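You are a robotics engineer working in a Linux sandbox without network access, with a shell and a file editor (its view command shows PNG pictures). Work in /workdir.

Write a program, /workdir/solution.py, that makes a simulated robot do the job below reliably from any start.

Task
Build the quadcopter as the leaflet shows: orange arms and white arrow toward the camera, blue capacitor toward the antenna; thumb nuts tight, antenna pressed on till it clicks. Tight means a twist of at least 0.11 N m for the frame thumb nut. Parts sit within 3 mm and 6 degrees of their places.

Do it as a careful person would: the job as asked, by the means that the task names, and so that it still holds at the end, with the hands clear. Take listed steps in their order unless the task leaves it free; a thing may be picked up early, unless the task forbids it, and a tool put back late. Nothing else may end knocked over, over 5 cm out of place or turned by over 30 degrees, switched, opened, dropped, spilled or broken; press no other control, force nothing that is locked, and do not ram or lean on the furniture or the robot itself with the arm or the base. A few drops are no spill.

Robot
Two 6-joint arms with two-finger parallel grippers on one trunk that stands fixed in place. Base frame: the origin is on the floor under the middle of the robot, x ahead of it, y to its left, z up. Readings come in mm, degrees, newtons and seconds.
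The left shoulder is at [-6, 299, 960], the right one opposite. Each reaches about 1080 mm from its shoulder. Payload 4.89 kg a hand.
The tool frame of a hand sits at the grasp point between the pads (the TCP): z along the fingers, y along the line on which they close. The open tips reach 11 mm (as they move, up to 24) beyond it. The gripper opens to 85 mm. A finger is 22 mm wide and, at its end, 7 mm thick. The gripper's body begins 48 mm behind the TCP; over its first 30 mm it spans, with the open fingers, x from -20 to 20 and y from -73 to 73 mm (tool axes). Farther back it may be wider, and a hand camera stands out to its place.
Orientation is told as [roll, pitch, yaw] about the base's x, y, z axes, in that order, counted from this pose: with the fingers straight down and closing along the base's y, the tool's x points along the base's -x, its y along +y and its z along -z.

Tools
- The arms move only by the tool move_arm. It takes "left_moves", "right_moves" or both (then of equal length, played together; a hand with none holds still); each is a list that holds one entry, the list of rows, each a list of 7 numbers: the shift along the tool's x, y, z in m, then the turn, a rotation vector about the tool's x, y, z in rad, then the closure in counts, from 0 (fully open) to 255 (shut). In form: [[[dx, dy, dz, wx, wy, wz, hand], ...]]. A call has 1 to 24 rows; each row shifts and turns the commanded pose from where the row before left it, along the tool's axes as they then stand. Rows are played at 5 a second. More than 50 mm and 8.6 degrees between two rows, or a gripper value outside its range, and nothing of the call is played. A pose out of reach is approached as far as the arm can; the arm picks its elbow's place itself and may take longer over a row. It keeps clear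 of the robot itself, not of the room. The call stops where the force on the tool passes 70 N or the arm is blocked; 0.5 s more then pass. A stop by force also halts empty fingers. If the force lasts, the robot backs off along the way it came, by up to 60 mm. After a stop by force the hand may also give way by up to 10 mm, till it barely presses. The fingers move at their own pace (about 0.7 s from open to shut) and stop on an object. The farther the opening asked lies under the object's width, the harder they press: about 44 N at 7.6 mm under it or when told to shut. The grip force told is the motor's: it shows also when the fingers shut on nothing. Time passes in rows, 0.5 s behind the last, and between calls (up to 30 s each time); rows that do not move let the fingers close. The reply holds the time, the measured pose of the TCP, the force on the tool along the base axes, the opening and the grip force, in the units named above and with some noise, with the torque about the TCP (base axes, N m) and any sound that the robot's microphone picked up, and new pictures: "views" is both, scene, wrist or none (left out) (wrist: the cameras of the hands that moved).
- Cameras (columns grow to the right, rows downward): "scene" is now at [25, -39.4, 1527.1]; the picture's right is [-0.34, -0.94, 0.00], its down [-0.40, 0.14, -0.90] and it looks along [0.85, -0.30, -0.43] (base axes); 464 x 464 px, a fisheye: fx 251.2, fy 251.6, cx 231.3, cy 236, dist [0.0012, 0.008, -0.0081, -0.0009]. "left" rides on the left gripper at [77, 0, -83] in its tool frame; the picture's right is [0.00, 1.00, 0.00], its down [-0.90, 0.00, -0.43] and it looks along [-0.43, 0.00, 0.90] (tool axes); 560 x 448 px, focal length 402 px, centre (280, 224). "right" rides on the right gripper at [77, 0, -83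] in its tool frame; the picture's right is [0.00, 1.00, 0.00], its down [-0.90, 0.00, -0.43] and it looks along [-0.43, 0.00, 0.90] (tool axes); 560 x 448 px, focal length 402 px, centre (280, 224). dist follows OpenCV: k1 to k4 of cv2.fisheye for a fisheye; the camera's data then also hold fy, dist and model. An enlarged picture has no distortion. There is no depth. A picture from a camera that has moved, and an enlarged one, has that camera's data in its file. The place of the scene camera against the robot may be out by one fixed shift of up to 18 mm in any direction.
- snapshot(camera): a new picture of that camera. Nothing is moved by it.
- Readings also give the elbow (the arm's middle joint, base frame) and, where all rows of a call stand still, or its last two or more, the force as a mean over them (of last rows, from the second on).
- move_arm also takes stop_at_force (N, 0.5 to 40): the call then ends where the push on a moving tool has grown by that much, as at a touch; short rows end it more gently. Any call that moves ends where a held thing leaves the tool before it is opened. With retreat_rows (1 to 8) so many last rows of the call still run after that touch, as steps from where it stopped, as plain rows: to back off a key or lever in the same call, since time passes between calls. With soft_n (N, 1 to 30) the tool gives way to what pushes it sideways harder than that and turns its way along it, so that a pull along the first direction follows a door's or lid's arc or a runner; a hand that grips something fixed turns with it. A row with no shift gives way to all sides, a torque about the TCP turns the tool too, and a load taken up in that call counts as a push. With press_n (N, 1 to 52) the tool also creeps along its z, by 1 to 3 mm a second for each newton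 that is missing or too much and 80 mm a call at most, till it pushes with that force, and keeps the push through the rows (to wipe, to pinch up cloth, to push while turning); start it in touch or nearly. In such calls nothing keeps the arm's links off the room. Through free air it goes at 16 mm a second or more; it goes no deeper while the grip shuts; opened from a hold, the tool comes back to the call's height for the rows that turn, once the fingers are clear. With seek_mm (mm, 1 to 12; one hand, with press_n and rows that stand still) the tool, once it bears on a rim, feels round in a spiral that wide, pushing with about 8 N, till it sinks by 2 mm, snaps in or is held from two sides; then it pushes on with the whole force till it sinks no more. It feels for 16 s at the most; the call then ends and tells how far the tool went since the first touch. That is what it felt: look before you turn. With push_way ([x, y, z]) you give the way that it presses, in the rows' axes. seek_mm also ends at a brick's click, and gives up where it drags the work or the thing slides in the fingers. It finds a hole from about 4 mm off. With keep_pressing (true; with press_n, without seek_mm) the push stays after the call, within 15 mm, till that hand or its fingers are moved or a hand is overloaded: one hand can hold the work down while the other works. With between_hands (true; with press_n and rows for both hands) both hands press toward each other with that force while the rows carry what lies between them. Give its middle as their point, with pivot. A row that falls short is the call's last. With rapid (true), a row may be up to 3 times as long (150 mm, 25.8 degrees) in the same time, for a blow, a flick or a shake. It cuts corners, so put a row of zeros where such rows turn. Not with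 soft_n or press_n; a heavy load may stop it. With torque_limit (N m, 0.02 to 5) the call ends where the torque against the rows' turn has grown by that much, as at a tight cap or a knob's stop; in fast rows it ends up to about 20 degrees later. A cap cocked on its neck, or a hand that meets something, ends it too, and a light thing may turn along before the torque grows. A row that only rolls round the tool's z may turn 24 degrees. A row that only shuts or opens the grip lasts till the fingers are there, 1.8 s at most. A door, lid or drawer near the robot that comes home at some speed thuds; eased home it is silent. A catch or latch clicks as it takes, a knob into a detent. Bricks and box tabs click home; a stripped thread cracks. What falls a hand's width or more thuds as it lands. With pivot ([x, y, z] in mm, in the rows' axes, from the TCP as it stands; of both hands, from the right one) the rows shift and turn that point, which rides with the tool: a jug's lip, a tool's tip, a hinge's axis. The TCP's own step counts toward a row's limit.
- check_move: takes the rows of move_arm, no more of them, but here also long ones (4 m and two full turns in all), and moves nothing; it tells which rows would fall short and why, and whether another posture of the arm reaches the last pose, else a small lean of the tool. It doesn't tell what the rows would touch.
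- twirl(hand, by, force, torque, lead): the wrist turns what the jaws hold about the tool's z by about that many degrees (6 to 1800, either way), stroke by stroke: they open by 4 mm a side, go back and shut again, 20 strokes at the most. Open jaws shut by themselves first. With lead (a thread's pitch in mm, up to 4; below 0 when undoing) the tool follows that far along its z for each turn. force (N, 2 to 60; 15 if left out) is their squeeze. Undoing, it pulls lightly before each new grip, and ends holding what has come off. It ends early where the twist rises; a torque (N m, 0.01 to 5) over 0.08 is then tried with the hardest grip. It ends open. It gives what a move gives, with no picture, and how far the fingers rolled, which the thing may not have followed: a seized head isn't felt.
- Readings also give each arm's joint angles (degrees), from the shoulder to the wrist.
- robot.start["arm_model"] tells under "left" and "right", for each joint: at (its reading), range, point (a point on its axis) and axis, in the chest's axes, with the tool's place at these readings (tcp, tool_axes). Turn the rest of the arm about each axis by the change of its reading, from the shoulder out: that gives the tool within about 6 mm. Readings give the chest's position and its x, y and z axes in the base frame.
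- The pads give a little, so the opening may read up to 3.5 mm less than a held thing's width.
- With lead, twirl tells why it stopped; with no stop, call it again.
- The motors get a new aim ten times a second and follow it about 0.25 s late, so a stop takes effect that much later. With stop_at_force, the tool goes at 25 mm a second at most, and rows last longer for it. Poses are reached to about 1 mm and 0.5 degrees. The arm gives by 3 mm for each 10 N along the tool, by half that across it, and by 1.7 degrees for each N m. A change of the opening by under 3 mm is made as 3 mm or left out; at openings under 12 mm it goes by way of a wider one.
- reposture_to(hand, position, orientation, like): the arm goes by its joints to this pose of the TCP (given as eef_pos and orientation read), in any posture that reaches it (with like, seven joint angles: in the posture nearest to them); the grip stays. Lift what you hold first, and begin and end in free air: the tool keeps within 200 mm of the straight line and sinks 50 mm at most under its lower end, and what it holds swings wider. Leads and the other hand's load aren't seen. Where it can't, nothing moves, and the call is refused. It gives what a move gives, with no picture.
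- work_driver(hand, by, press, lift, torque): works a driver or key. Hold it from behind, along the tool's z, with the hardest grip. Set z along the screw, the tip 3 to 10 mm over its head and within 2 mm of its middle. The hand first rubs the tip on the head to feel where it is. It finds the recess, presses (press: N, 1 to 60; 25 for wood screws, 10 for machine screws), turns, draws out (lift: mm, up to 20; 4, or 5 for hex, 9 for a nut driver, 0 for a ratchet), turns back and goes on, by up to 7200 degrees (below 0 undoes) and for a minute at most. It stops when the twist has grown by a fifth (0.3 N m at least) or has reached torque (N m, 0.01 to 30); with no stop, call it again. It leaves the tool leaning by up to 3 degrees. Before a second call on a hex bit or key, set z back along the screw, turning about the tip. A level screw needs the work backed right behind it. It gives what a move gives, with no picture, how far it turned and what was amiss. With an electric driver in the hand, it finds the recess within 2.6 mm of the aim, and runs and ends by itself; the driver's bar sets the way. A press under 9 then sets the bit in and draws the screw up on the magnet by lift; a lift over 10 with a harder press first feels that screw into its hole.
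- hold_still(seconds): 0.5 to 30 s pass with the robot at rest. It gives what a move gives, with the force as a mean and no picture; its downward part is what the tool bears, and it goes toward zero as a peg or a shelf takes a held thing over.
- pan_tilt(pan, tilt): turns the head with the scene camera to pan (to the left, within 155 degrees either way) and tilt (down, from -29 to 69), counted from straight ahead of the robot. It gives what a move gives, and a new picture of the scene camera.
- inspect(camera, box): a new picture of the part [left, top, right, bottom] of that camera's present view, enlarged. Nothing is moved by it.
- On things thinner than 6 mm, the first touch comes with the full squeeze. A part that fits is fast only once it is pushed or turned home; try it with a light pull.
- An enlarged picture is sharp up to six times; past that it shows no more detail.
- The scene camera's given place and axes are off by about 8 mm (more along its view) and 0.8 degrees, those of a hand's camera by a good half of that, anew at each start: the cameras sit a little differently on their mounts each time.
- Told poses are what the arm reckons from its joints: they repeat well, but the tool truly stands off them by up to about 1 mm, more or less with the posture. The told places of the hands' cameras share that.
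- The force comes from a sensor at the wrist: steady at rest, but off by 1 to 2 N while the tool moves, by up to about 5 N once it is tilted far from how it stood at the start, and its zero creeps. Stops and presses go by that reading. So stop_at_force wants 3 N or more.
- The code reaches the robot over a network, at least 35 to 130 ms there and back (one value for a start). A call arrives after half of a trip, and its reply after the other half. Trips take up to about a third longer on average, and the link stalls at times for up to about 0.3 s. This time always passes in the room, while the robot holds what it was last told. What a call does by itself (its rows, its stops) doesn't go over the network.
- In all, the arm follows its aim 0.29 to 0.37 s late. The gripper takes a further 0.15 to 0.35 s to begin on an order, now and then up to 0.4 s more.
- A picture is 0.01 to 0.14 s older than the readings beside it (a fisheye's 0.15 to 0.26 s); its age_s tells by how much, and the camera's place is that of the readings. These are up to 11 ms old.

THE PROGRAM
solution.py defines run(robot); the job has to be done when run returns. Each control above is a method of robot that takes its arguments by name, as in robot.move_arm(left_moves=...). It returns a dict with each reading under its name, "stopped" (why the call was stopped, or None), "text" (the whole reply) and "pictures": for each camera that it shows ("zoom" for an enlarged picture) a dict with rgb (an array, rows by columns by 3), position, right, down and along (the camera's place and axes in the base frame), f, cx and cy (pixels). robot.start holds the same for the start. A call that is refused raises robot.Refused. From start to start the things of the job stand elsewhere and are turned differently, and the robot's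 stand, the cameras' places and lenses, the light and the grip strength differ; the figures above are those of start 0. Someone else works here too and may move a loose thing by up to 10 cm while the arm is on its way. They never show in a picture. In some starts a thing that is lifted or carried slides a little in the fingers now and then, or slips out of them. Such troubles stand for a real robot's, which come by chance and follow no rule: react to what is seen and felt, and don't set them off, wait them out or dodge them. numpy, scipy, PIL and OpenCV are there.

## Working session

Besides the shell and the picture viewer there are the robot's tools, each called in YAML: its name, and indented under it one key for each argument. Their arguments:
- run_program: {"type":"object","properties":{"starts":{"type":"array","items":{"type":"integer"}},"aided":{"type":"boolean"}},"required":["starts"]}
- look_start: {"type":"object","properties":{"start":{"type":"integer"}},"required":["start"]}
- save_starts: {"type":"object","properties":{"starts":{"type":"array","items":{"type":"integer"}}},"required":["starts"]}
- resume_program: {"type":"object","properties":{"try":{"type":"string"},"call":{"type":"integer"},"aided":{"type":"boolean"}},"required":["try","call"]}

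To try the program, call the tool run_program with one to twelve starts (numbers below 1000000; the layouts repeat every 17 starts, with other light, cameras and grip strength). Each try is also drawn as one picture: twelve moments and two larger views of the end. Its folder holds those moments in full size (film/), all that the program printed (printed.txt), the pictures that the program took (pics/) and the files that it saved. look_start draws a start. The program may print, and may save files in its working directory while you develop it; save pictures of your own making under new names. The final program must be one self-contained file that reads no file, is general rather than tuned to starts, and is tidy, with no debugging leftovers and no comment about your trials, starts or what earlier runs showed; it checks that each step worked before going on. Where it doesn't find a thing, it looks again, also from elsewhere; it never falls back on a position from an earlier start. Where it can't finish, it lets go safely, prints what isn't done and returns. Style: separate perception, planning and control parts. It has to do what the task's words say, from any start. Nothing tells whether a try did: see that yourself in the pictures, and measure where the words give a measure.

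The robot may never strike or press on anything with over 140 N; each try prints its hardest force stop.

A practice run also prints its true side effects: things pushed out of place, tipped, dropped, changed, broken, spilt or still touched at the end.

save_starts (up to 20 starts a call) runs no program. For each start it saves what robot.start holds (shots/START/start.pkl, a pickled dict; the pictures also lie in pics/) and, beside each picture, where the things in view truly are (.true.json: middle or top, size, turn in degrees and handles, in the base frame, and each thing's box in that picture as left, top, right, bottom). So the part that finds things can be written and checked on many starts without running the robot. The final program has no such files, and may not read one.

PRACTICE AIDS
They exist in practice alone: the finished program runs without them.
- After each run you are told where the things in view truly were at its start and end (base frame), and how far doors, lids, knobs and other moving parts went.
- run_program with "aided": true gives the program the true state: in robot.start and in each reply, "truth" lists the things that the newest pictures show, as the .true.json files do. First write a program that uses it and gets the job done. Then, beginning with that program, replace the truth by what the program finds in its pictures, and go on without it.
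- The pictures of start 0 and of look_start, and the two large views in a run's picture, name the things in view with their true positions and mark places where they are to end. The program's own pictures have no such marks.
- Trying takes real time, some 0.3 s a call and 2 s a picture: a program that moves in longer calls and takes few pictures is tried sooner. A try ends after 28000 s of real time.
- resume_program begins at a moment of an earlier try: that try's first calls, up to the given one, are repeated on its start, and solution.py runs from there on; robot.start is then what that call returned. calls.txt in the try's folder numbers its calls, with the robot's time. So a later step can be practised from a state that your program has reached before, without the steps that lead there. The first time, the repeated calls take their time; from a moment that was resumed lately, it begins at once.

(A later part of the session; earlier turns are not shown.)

```bash
cd /workdir; cat src/i_handling.py src/g_control.py | grep -v "#dev"
```

```text
NUDGES = (0, 0, 1, -1, 2, -2)   # along the tool's x, the way in which a single view is least sure
THREAD_PITCH = 0.7
NUT_START = 5.2                 # a nut that stops no higher than this over its seat has met the thread
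TIGHT, TIGHT_ENOUGH = 0.19, 0.14    # N m
DRAG_FORCE = 5.0
GIVE = 0.3                      # mm for each newton that the arm pushes with


class Handler:
    """Picks parts up, sets them down and fits them."""

    def __init__(self, arms, scout):
        self.arms, self.scout, self.bench = arms, scout, arms.bench

    def take(self, transfer):
        """Picks the part up, if it lies as the plan needs it; tells whether it did."""
        hand, grip, part = transfer.hand, transfer.grip, transfer.part
        part.pose = transfer.start
        if not self.scout.examine(hand, part, grip):
            return False
        tool, relief = part.pose @ grip.tool, Relief(self.bench.bodies(but=[part]))
        cost = tool_costs(hand.kinematics, relief, tool[None], grip.width, transfer.play)[0]
        if np.isinf(cost) or is_buried(self.bench, part):
            return False

        def backed_off(length):
            """The grip's pose, moved up in the plane of the pads."""
            return shift(*length * unit(UP - tool[2, 1] * tool[:3, 1])) @ tool

        if np.linalg.norm((backed_off(55) - hand.aim)[:2, 3]) > 2 or angle_between(tool, hand.aim) > 3:
            self.arms.travel(hand, backed_off(55))
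        hand.set_opening(grip.width + 2 * transfer.play)
        if not hand.feel(backed_off(2 * bool(grip.plunge)), 5, 4) and grip.plunge:
            hand.feel(backed_off(-grip.plunge), 1, 3)
        if hand.pose[2, 3] - tool[2, 3] > 2.5:
            raise Trouble(f"the fingers met something beside the {part.kind.name}")
        hand.set_opening(0)
        if not hand.grips(grip.width):
            hand.set_opening(max(hand.opening, grip.width) + 2 * RELEASE_PLAY)
            raise Trouble(f"the fingers did not close on the {part.kind.name}")
        hand.load = Load(part, grip, inverse(hand.pose) @ part.pose)
        hand.load.in_hand[1, 3] = inverse(grip.tool)[1, 3]
        self.bench.loose.remove(part)
        self.bench.held.append(part)
        hand.move([raised(hand.aim, 30)], 15)
        self.measure_load(hand, hand.close_view(), exactly=transfer.final)
        return True

    def measure_load(self, hand, view, exactly):
        hand.check_load()
        self.bench.measure_held(hand.load.part, view, exactly)
        hand.note_load()

    def measure_drone_and_load(self, hand, view):
        if not self.bench.measure_drone(view):
            raise Trouble("the drone is not where it was")
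        self.measure_load(hand, view, exactly=True)

    def let_go(self, hand):
        """Opens the fingers and lifts them off."""
        load, hand.load = hand.load, None
        load.part.pose = hand.pose @ load.in_hand
        self.bench.held.remove(load.part)
        self.bench.loose.append(load.part)
        hand.set_opening(load.grip.width + 2 * RELEASE_PLAY)
        hand.move([raised(hand.aim, 45)], 12)

    def lower_and_let_go(self, hand, tool):
        if not hand.feel(raised(tool, 3 + hand.load.grip.plunge), 4, 3):
            hand.feel(raised(tool, -5), 1, 3)
        self.let_go(hand)

    def set_down(self, hand, goal):
        """Sets the held part down at the goal, once a look has shown that the place is still free."""
        part = hand.load.part
        self.arms.travel(hand, raised(hand.load.tool_for(goal), 40))
        view = hand.wide_view()
        self.measure_load(hand, view, exactly=False)
        self.bench.review([view])
        points = place(goal, part.kind.rough_skin)
        if Relief(self.bench.loose).height(points, 3).max() > TABLE_Z + 1:
            raise Trouble(f"something lies where the {part.kind.name} was to go")
        hand.move([raised(hand.load.tool_for(goal), hand.aim[2, 3] - hand.load.tool_for(goal)[2, 3])])
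        self.lower_and_let_go(hand, hand.load.tool_for(goal))

    def drag(self, move):
        """Draws a part along with the fingertips, and looks where it has got to."""
        hand, part = move.hand, move.part
        hand.set_opening(0)
        self.arms.travel(hand, raised(move.tool, 30))
        if hand.feel(raised(move.tool, 4), 4, 3) or hand.feel(raised(move.tool, -5), 1, 3):
            hand.follow([raised(hand.aim, -DRAG_FORCE * GIVE)], pause=1)
            hand.feel(shift(*move.way) @ hand.aim, 3, 15)
        hand.mishaps.append(move.tool)
        hand.move([raised(hand.aim, 45)], 12)
        self.bench.loose.remove(part)
        self.scout.look_for(part.kind, part.centre + move.way / 2)

    def empty(self, hand):
        """Sets down what the hand still holds, and forgets a part that it has lost."""
        load = hand.load
        if load:
            hand.wait()
        if load and hand.opening < 2:
            hand.load = None
            self.bench.held.remove(load.part)
        elif load:
            load.grip = replace(load.grip, width=hand.opening)
            goal = Planner(self.bench, load.part).resting_place(hand, load.grip)
            if goal is None:
                raise Impasse(f"there is no room to set the {load.part.kind.name} down")
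            self.arms.travel(hand, raised(goal @ load.grip.tool, 25))
            self.lower_and_let_go(hand, goal @ load.grip.tool)

    def insert(self, hand, seat):
        """Slides the held part down over its pins; tells how high over its seat it has come to rest."""
        bench, load = self.bench, hand.load
        kind = load.part.kind

        def tool_at(level):
            return raised(load.tool_for(levelled(bench.site) @ seat), level)

        above = max(kind.slide + 4, STUD_TOP + 8 - seat[2, 3]) + 25
        self.arms.travel(hand, tool_at(above), aside=65)
        self.measure_drone_and_load(hand, hand.close_view(place(bench.site, BOTTOM_PLATE.vertices)))
        self.arms.travel(hand, tool_at(above))
        if hand.feel(tool_at(kind.slide + 6), 5, 5):
            raise Trouble(f"the {kind.name} met something on the way to its pins")
        height = kind.slide
        for attempt, nudge in enumerate(NUDGES):
            hand.move([tool_at(height + 3)])
            view = hand.close_view(place(bench.site @ seat, kind.vertices), 50)
            if attempt:
                self.measure_drone_and_load(hand, view)
            bench.measure_together(load.part, view)
            hand.note_load()
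            sideways = nudge * unit(hand.pose[:3, 0] * (1, 1, 0))
            hand.line_up(shift(*sideways) @ tool_at(height + 1.5), load.in_hand[:3, 3])
            for level, stride in ((height - 3, 1), (2.5, 3), (-5, 1)):
                touched = level < height and hand.feel(shift(*sideways) @ tool_at(level), stride, 5 + attempt)
                if touched:
                    break
            height = hand.pose[2, 3] - tool_at(0)[2, 3]
            if height < (NUT_START if kind is NUT else 2.2):
                return height
        if height < kind.slide - 3:
            return height
        raise Trouble(f"the {kind.name} does not go onto its pins")

    def regrip(self, hand, level, roll):
        """Lets go of a nut, rolls back, and grips it again with the TCP at this height."""
        rows = [hand.row(shift(z=-1.5))]
        hand.aim_fingers(25)
        hand.play(rows + [hand.row(STILL)] + hand.rows_rolling_to(roll) + [hand.row(STILL)])
        idle_twist = hand.twist
        rows = [hand.row(shift(z=hand.pose[2, 3] - level)), hand.row(STILL)]
        hand.aim_fingers(0)
        hand.play(rows + [hand.row(STILL)])
        hand.aim = hand.pose
        hand.check_load()
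        return idle_twist

    def screw_down(self, hand, seat, height):
        """Runs the held nut down its stud stroke by stroke, then tightens it in small steps. The hand presses
        down while it turns, so that the drone does not turn along."""
        level = TABLE_Z + seat[2, 3] + 4 + fingertip(hand.opening)
        turned, stops = 0.0, 0
        for _ in range(14):
            start = hand.roll
            stopped = hand.play([hand.row(shift(z=2.2))] + hand.rows_rolling_to(165), torque_limit=0.09)
            turned, stops = turned + hand.roll - start, stops + 1 if stopped else 0
            if stops and turned > 1800 or stops > 1:
                break
            self.regrip(hand, level + max(height - turned / 360 * THREAD_PITCH, 0), -165)
        for _ in range(3):
            idle_twist, twists = self.regrip(hand, level, min(hand.roll, 0)), [0.0]
            hand.play([hand.row(shift(z=3.5)), hand.row(STILL)])
            while np.mean(twists[-2:]) < TIGHT and len(twists) < 20:
                hand.play([hand.row(turn("z", 3))] * 2)
                twists.append(hand.twist - idle_twist)
            hand.play([hand.row(shift(z=-2))])
            hand.aim = hand.pose
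            if np.mean(sorted(twists)[-3:]) >= TIGHT_ENOUGH:
                return
        self.let_go(hand)
        raise Impasse("a thumb nut does not come tight")

    def press_home(self, hand):
        """Presses the held antenna straight down, a little harder each time; tells whether it has clicked."""
        idle, clicked = hand.force[2], False
        while not clicked and hand.force[2] - idle < 32 and distance(hand.aim, hand.pose) < 14:
            hand.follow([raised(hand.aim, -1.5)], 0.8, pause=1)
            clicked = bool(hand.heard)
        hand.follow([raised(hand.aim, max(hand.force[2] - idle, 0) * GIVE)], 2)
        return clicked

    def fit(self, hand, seat):
        """Fits the held part, lets go of it and checks that it is home."""
        part = hand.load.part
        height = self.insert(hand, seat)
        if part.kind is NUT:
            self.screw_down(hand, seat, height)
        home = part.kind is not ANTENNA or self.press_home(hand)
        self.let_go(hand)
        if part.kind not in (NUT, ANTENNA):
            points = [*place(self.bench.site @ seat, part.kind.vertices), *place(self.bench.site, at_height(STUDS, 0))]
            home = self.bench.is_seated(part, seat, hand.close_view(points, 50))
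        if not home:
            self.bench.loose.remove(part)
            raise Trouble(f"the {part.kind.name} has not gone home")
        self.bench.add_to_drone(part, seat)


# ======================================================================================================
# Control
# ======================================================================================================

MAX_ROWS = 24
SHUT = 255
STILL = np.eye(4)


@dataclass
class Load:
    """A part in a hand."""
    part: Part
    grip: Grip
    in_hand: np.ndarray     # the part's pose in the tool frame

    def tool_for(self, part_pose):
        return part_pose @ inverse(self.in_hand)


class Hand:
    """One arm with its gripper and its camera."""

    def __init__(self, robot, side):
        self.robot, self.side = robot, side
        chest = pose(robot.start["chest position"], np.array(robot.start["chest axes"]).T)
        self.kinematics = Kinematics(robot.start["arm_model"][side], chest)
        self.eye = Eye()
        self.offset = np.zeros(3)   # of the tool as the camera's data tell it, from the tool's own reading
        self.load = None
        self.mishaps = []           # tool poses at which a move has gone wrong
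        self.closure = 0
        self.read(robot.start)
        self.aim = self.pose

    def read(self, reply):
        rotation = Rotation.from_euler("xyz", reply[f"{self.side}_orientation"], degrees=True).as_matrix()
        self.pose = pose(self.offset + reply[f"{self.side}_eef_pos"], rotation) @ FINGERS_DOWN
        self.opening = reply[f"{self.side}_gripper_width"]
        self.force = np.array(reply[f"{self.side}_force"])
        self.twist = reply[f"{self.side}_wrist_torque"][2]
        self.roll = reply[f"{self.side}_joint angles"][-1]
        self.heard = reply.get("heard") or ""
        return reply

    # ---- Moving ----

    def row(self, step):
        return [*map(float, step[:3, 3] / 1000), *map(float, to_vector(step)), self.closure]

    def rows_rolling_to(self, roll):
        count = int(abs(roll - self.roll) / 23.5) + 1
        return [self.row(turn("z", (roll - self.roll) / count))] * count

    def play(self, rows, **options):
        """Plays the rows; tells why they were cut short, or None."""
        for first in range(0, len(rows), MAX_ROWS):
            moves = {f"{self.side}_moves": [rows[first:first + MAX_ROWS]]}
            reply = self.read(self.robot.move_arm(**moves, **options))
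            if reply["stopped"]:
                self.aim = self.pose
                return reply["stopped"]
        return None

    def follow(self, waypoints, stride=45.0, pause=0, **options):
        """Moves through the poses in rows no longer than stride; tells why it stopped, or None."""
        rows, previous = [], self.aim
        for waypoint in waypoints:
            count = int(max(distance(previous, waypoint) / stride, angle_between(previous, waypoint) / 8)) + 1
            poses = [blend(previous, waypoint, k / count) for k in range(count + 1)]
            rows += [self.row(inverse(a) @ b) for a, b in zip(poses, poses[1:])]
            previous = waypoint
        self.aim = previous
        return self.play(rows + [self.row(STILL)] * pause, **options)

    def on_target(self):
        return distance(self.aim, self.pose) < 4 and angle_between(self.aim, self.pose) < 2

    def move(self, waypoints, stride=45.0):
        """Moves through free air and comes to rest. The next move makes up for most of what this one missed."""
        stopped = self.follow(waypoints, stride, pause=2)
        if not stopped and not self.on_target():
            self.wait()
        if not stopped and not self.on_target():
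            self.aim = self.pose
            stopped = self.follow(waypoints[-1:], stride, pause=2)
        if stopped or not self.on_target():
            self.aim = self.pose
            raise Trouble(f"the {self.side} arm did not get there ({stopped or 'out of reach'})")
        self.aim = blend(self.aim, self.pose, 0.6)

    def line_up(self, goal, point, tolerance=0.45):
        """Comes down to the goal again and again, till this point of the tool stands right above its place.
        The joints stick too much for small sideways steps."""
        for _ in range(6):
            self.move([raised(goal, 2), goal])
            miss = (place(self.pose, point) - place(goal, point))[:2]
            if np.linalg.norm(miss) < tolerance:
                break

    def feel(self, goal, stride, force):
        """Moves toward the goal till something is touched; tells whether something was."""
        stopped = self.follow([goal], stride, stop_at_force=force)
        self.check_load()
        return stopped is not None

    def wait(self, seconds=0.5):
        self.read(self.robot.hold_still(seconds=seconds))

    # ---- Gripping ----

    def aim_fingers(self, opening):
        self.closure = int(np.clip(round(SHUT * (1 - opening / FULLY_OPEN)), 0, SHUT))

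    def set_opening(self, opening):
        self.aim_fingers(opening)
        self.play([self.row(STILL)])

    def grips(self, width):
        """Whether the fingers have stopped on something about this wide."""
        return self.closure == SHUT and abs(self.opening - width) < 3.5

    def check_load(self):
        if self.load and not self.grips(self.load.grip.width):
            raise Trouble(f"the {self.load.part.kind.name} has left the fingers")

    def note_load(self):
        """Takes over a new measurement of the held part."""
        self.load.in_hand = inverse(self.pose) @ self.load.part.pose

    def skin(self):
        """Points on the hand and on what it holds, in the tool frame."""
        if not self.load:
            return swept_hand()
        held = place(self.load.in_hand, self.load.part.kind.rough_skin)
        return np.vstack([*hand_skin(self.load.grip.width, 0), held])

    # ---- Taking pictures ----

    def view_from(self, picture):
        """Makes a view of the picture, and brings the tool's pose in line with the camera's told place."""
        view = View(picture, self.eye, None)
        gap = view.told[:3, 3] - (self.pose @ CAMERA_MOUNT)[:3, 3]
        self.offset, self.pose, self.aim = self.offset + gap, shift(*gap) @ self.pose, shift(*gap) @ self.aim
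        view.hand = Body(Shape(hand_pieces(self.opening)[:4]), self.pose)
        if self.load:
            self.load.part.pose = self.pose @ self.load.in_hand
        return view

    def wide_view(self):
        return self.view_from(self.robot.snapshot(camera=self.side)["pictures"][self.side])

    def close_view(self, points=(), border=20):
        """An enlarged picture of the part of the camera's view that holds these points and the load."""
        held = place(self.pose @ self.load.in_hand, self.load.part.kind.vertices) if self.load else []
        local = place(inverse(self.pose @ CAMERA_MOUNT @ self.eye.error), [*points, *held])
        pixels = np.clip(PICTURE / 2 + FOCAL * local[:, :2] / np.maximum(local[:, 2:], 1), 0, PICTURE)
        low, high = pixels.min(0) - border, pixels.max(0) + border
        size = PICTURE * np.clip(((high - low) / PICTURE).max(), 0.2, 1.0)
        corner = np.clip((low + high - size) / 2, 0, PICTURE - size)
        window = [int(round(value)) for value in (*corner, *(corner + size))]
        return self.view_from(self.robot.inspect(camera=self.side, box=window)["pictures"]["zoom"])


PARKED = {"left": shift(500, 420, 1020) @ FINGERS_DOWN, "right": shift(500, -520, 1020) @ FINGERS_DOWN}


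class Arms:
    """Both hands, which take turns over the bench."""

    def __init__(self, robot, bench):
        self.bench = bench
        self.hands = self.left, self.right = Hand(robot, "left"), Hand(robot, "right")

    def relief(self):
        return Relief(self.bench.bodies())

    def cross(self, hand, goal, relief):
        lowest, stride = (TABLE_Z + 35, 20) if hand.load else (TABLE_Z + 88, 45)
        hand.move(crossing(hand.kinematics, relief, hand.aim, goal, hand.skin(), lowest), stride)
        hand.check_load()

    def park(self, hand, relief):
        if distance(hand.pose, PARKED[hand.side]) > 10:
            self.cross(hand, PARKED[hand.side], relief)

    def travel(self, hand, goal, aside=0.0):
        """Brings the hand to a clear pose at or over the goal, with the other hand out of the way."""
        relief = self.relief()
        self.park(self.left if hand is self.right else self.right, relief)
        self.cross(hand, vantage(hand.kinematics, relief, goal, hand.skin(), aside), relief)
```

```bash
cd /workdir; awk 'NR>=640 && NR<=760' runs/031_start211/calls.txt | cut -c1-150 | awk '{printf "%s | ", $0} NR%4==0{print ""}'; ls runs/031_start211/pics | grep png | tail -160 | tr '\n' ' '
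```

```text
640 1281.8 s move_arm | 641 1285.0 s move_arm | 642 1286.5 s move_arm | 643 1288.3 s move_arm | 
644 1293.9 s move_arm | 645 1295.4 s move_arm | 646 1295.5 s snapshot | 647 1298.5 s move_arm | 
648 1298.5 s snapshot | 649 1301.6 s move_arm | 650 1301.6 s snapshot | 651 1309.6 s move_arm | 
652 1311.1 s move_arm | 653 1312.1 s move_arm | 654 1312.1 s snapshot | 655 1312.3 s inspect | 
656 1314.7 s move_arm | 657 1314.7 s inspect | 658 1317.8 s move_arm | 659 1320.8 s move_arm | 
660 1322.3 s move_arm | 661 1324.0 s move_arm | 662 1326.4 s move_arm | 663 1326.5 s snapshot | 
664 1329.5 s move_arm | 665 1329.5 s snapshot | 666 1332.6 s move_arm | 667 1332.6 s snapshot | 
668 1339.0 s move_arm | 669 1339.9 s move_arm | 670 1340.0 s snapshot | 671 1340.2 s inspect | 
672 1342.6 s move_arm | 673 1342.7 s inspect | 674 1345.5 s move_arm | 675 1348.7 s move_arm | 
676 1350.2 s move_arm | 677 1351.9 s move_arm | 678 1357.6 s move_arm | 679 1359.9 s move_arm | 
680 1360.0 s snapshot | 681 1363.0 s move_arm | 682 1363.0 s snapshot | 683 1366.1 s move_arm | 
684 1366.1 s snapshot | 685 1371.5 s move_arm | 686 1372.4 s move_arm | 687 1372.5 s snapshot | 
688 1372.7 s inspect | 689 1375.1 s move_arm | 690 1375.1 s inspect | 691 1378.8 s move_arm | 
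692 1381.9 s move_arm | 693 1383.5 s move_arm | 694 1385.2 s move_arm | 695 1390.1 s move_arm | 
696 1390.1 s snapshot | 697 1393.1 s move_arm | 698 1393.2 s snapshot | 699 1396.2 s move_arm | 
700 1396.3 s snapshot | 701 1401.8 s move_arm | 702 1402.7 s move_arm | 703 1402.8 s snapshot | 
704 1403.0 s inspect | 705 1405.3 s move_arm | 706 1405.4 s inspect | 707 1408.6 s move_arm | 
708 1411.5 s move_arm | 709 1412.9 s move_arm | 710 1414.6 s move_arm | 711 1414.6 s inspect | 
712 1418.6 s move_arm | 713 1418.7 s snapshot | 714 1420.2 s move_arm | 715 1422.9 s move_arm | 
716 1424.7 s move_arm | 717 1426.5 s move_arm | 718 1428.4 s move_arm | 719 1432.0 s move_arm | 
720 1433.7 s move_arm | 721 1433.7 s snapshot | 722 1434.0 s inspect | 723 1436.4 s move_arm | 
724 1436.4 s inspect | 725 1439.6 s move_arm | 726 1443.0 s move_arm | 727 1444.3 s move_arm | 
728 1446.0 s move_arm | 729 1446.0 s inspect | 730 1449.9 s move_arm | 731 1449.9 s inspect | 
732 1452.3 s move_arm | 733 1454.2 s move_arm | 734 1455.6 s move_arm | 735 1455.6 s inspect | 
736 1457.4 s move_arm | 737 1459.4 s move_arm | 738 1462.3 s move_arm | 739 1467.0 s move_arm | 
740 1468.8 s move_arm | 741 1472.7 s move_arm | 742 1477.4 s move_arm | 743 1479.3 s move_arm | 
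744 1483.3 s move_arm | 745 1487.9 s move_arm | 746 1489.8 s move_arm | 747 1493.7 s move_arm | 
748 1498.4 s move_arm | 749 1500.4 s move_arm | 750 1504.3 s move_arm | 751 1509.0 s move_arm | 
752 1510.9 s move_arm | 753 1515.2 s move_arm | 754 1520.0 s move_arm | 755 1521.7 s move_arm | 
756 1525.6 s move_arm | 757 1530.3 s move_arm | 758 1532.0 s move_arm | 759 1533.6 s move_arm | 
760 1535.5 s move_arm | 396_zoom.png 400_zoom.png 404_zoom.png 411_zoom.png 414_right.png 415_zoom.png 417_zoom.png 422_zoom.png 426_zoom.png 430_zoom.png 437_zoom.png 440_right.png 441_zoom.png 443_zoom.png 448_zoom.png 452_zoom.png 456_zoom.png 463_zoom.png 466_right.png 467_zoom.png 469_zoom.png 474_zoom.png 477_zoom.png 481_zoom.png 488_zoom.png 491_right.png 492_zoom.png 494_zoom.png 497_right.png 498_zoom.png 500_zoom.png 507_zoom.png 510_zoom.png 514_zoom.png 521_zoom.png 524_right.png 525_zoom.png 527_zoom.png 532_zoom.png 535_zoom.png 539_zoom.png 581_right.png 582_zoom.png 584_zoom.png 589_zoom.png 592_zoom.png 596_zoom.png 638_right.png 639_zoom.png 641_zoom.png 647_right.png 649_right.png 651_right.png 654_right.png 655_zoom.png 657_zoom.png 663_right.png 666_right.png 668_right.png 672_right.png 673_zoom.png 675_zoom.png 681_right.png 683_right.png 685_right.png 688_right.png 689_zoom.png 691_zoom.png 698_right.png 701_right.png 703_right.png 707_right.png 708_zoom.png 710_zoom.png 716_right.png 718_right.png 720_right.png 723_right.png 724_zoom.png 726_zoom.png 733_right.png 735_right.png 737_right.png 741_right.png 742_zoom.png 744_zoom.png 750_right.png 752_right.png 754_right.png 757_right.png 758_zoom.png 760_zoom.png 765_zoom.png 767_right.png 775_right.png 776_zoom.png 778_zoom.png 784_zoom.png 786_zoom.png 790_zoom.png 832_right.png 833_zoom.png 835_zoom.png 842_right.png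 844_right.png 846_right.png 849_right.png 850_zoom.png 852_zoom.png 859_right.png 861_right.png 863_right.png 867_right.png 868_zoom.png 870_zoom.png 876_right.png 878_right.png 880_right.png 883_right.png 884_zoom.png 886_zoom.png 892_right.png 894_right.png 896_right.png 899_right.png 901_zoom.png 903_zoom.png 909_right.png 911_right.png 913_right.png 917_right.png 918_zoom.png 920_zoom.png 926_right.png 928_right.png 930_right.png 933_right.png 934_zoom.png 936_zoom.png 943_right.png 945_right.png 948_right.png 951_right.png 952_zoom.png 954_zoom.png 960_right.png 962_right.png 964_right.png 967_right.png 968_zoom.png 970_zoom.png 976_right.png 978_right.png 980_right.png 984_right.png 985_zoom.png 987_zoom.png 993_right.png 995_right.png 997_right.png 
```

```bash
cd /workdir; cat dev/m.py; python3 dev/m.py 031_start211 4 0.7 638_right 639_zoom 641_zoom 647_right 649_right 651_right 654_right 655_zoom 657_zoom 757_right 758_zoom 760_zoom; ls runs/031_start211/pics | grep png | sort -n | tail -130 | tr '\n' ' '
```

```text
import sys,glob,cv2,numpy as np
# m.py run cols scale patterns...
d=glob.glob('/workdir/runs/%s*'%sys.argv[1])[0]; cols=int(sys.argv[2]); sc=float(sys.argv[3])
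fs=[f for p in sys.argv[4:] for f in sorted(glob.glob(d+'/'+p))]
ims=[]
for f in fs:
    i=cv2.imread(f)
    if f.endswith('png') and 'scene' not in f and 'film' not in f: i=i[::-1,::-1].copy()
    i=cv2.resize(i,None,fx=sc,fy=sc,interpolation=cv2.INTER_AREA); cv2.putText(i,f.split('/')[-1][:-4],(3,14),0,0.5,(0,255,255),1); ims.append(i)
h=max(i.shape[0] for i in ims); w=max(i.shape[1] for i in ims); cols=min(cols,len(ims))
W=np.zeros((h*((len(ims)+cols-1)//cols),w*cols,3),np.uint8)
for k,i in enumerate(ims): W[k//cols*h:k//cols*h+i.shape[0],k%cols*w:k%cols*w+i.shape[1]]=i
cv2.imwrite('/workdir/pics/a.png',W); print(len(ims),W.shape)
926_right.png 928_right.png 930_right.png 933_right.png 934_zoom.png 936_zoom.png 943_right.png 945_right.png 948_right.png 951_right.png 952_zoom.png 954_zoom.png 960_right.png 962_right.png 964_right.png 967_right.png 968_zoom.png 970_zoom.png 976_right.png 978_right.png 980_right.png 984_right.png 985_zoom.png 987_zoom.png 993_right.png 995_right.png 997_right.png 1001_right.png 1002_zoom.png 1004_zoom.png 1011_right.png 1013_right.png 1015_right.png 1018_right.png 1019_zoom.png 1021_zoom.png 1027_right.png 1029_right.png 1031_right.png 1034_right.png 1035_zoom.png 1037_zoom.png 1041_right.png 1042_zoom.png 1044_zoom.png 1050_right.png 1053_right.png 1055_right.png 1058_right.png 1059_zoom.png 1061_zoom.png 1067_right.png 1069_right.png 1071_right.png 1074_right.png 1075_zoom.png 1077_zoom.png 1083_right.png 1085_right.png 1087_right.png 1090_right.png 1091_zoom.png 1093_zoom.png 1096_right.png 1097_zoom.png 1099_zoom.png 1106_right.png 1108_right.png 1110_right.png 1114_right.png 1115_zoom.png 1117_zoom.png 1124_right.png 1126_right.png 1128_right.png 1131_right.png 1132_zoom.png 1134_zoom.png 1141_right.png 1143_right.png 1145_right.png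 1148_right.png 1149_zoom.png 1151_zoom.png 1158_right.png 1160_right.png 1162_right.png 1166_right.png 1167_zoom.png 1169_zoom.png 1176_right.png 1178_right.png 1180_right.png 1183_right.png 1184_zoom.png 1186_zoom.png 1192_right.png 1194_right.png 1196_right.png 1200_right.png 1201_zoom.png 1203_zoom.png 1209_right.png 1211_right.png 1213_right.png 1216_right.png 1217_zoom.png 1219_zoom.png 1227_right.png 1229_right.png 1231_right.png 1235_right.png 1236_zoom.png 1238_zoom.png 1243_zoom.png 1246_zoom.png 1250_zoom.png 1292_left.png 1293_zoom.png 1295_zoom.png 1300_zoom.png 1302_left.png 1311_right.png 1312_zoom.png 1314_zoom.png 1319_zoom.png 1321_zoom.png 1325_zoom.png 1342_right.png 1344_right.png Traceback (most recent call last):
  File "/workdir/dev/m.py", line 10, in <module>
    h=max(i.shape[0] for i in ims); w=max(i.shape[1] for i in ims); cols=min(cols,len(ims))
ValueError: max() iterable argument is empty
```

View /workdir/pics/a.png

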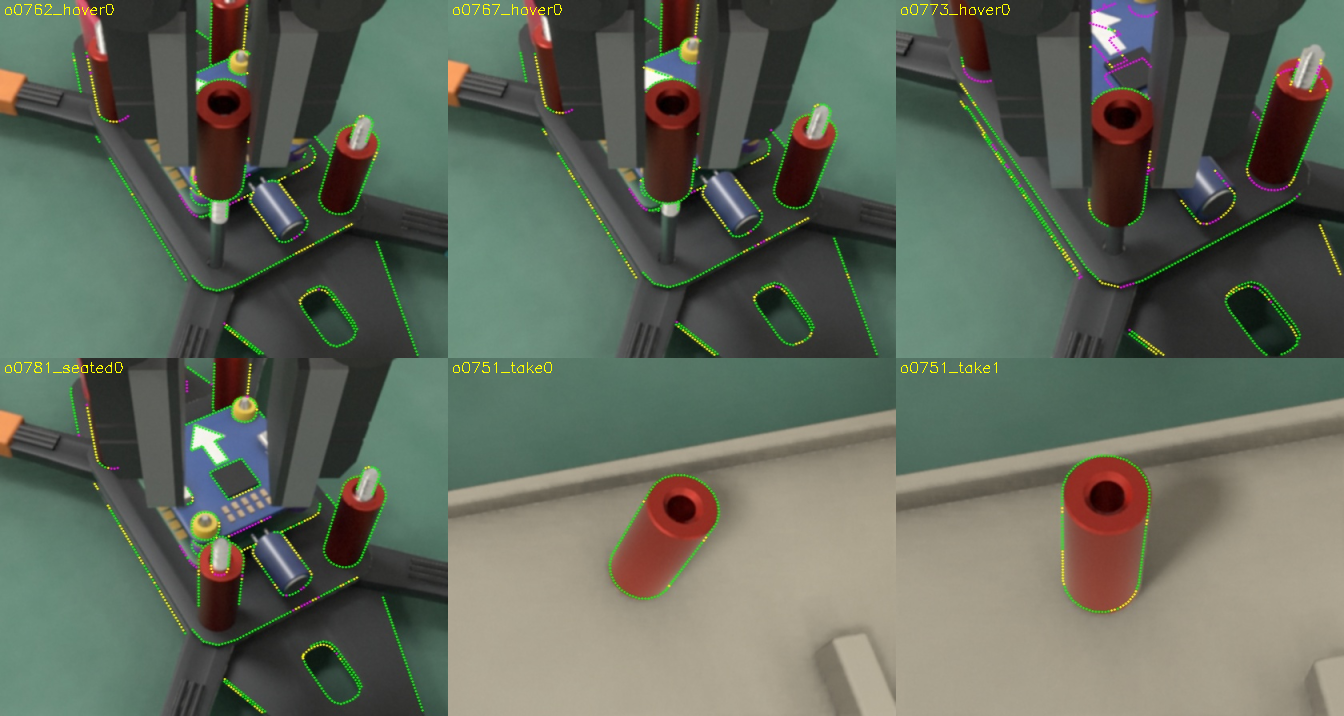

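```bash
cd /workdir; python3 dev/m.py 031_start211 4 0.65 pics/{638_right,639_zoom,641_zoom,655_zoom,657_zoom,675_zoom,758_zoom,760_zoom,765_zoom,832_right,833_zoom,835_zoom,852_zoom,1037_zoom,1219_zoom,1238_zoom}.png
```

```text
16 (1164, 1456, 3)
```

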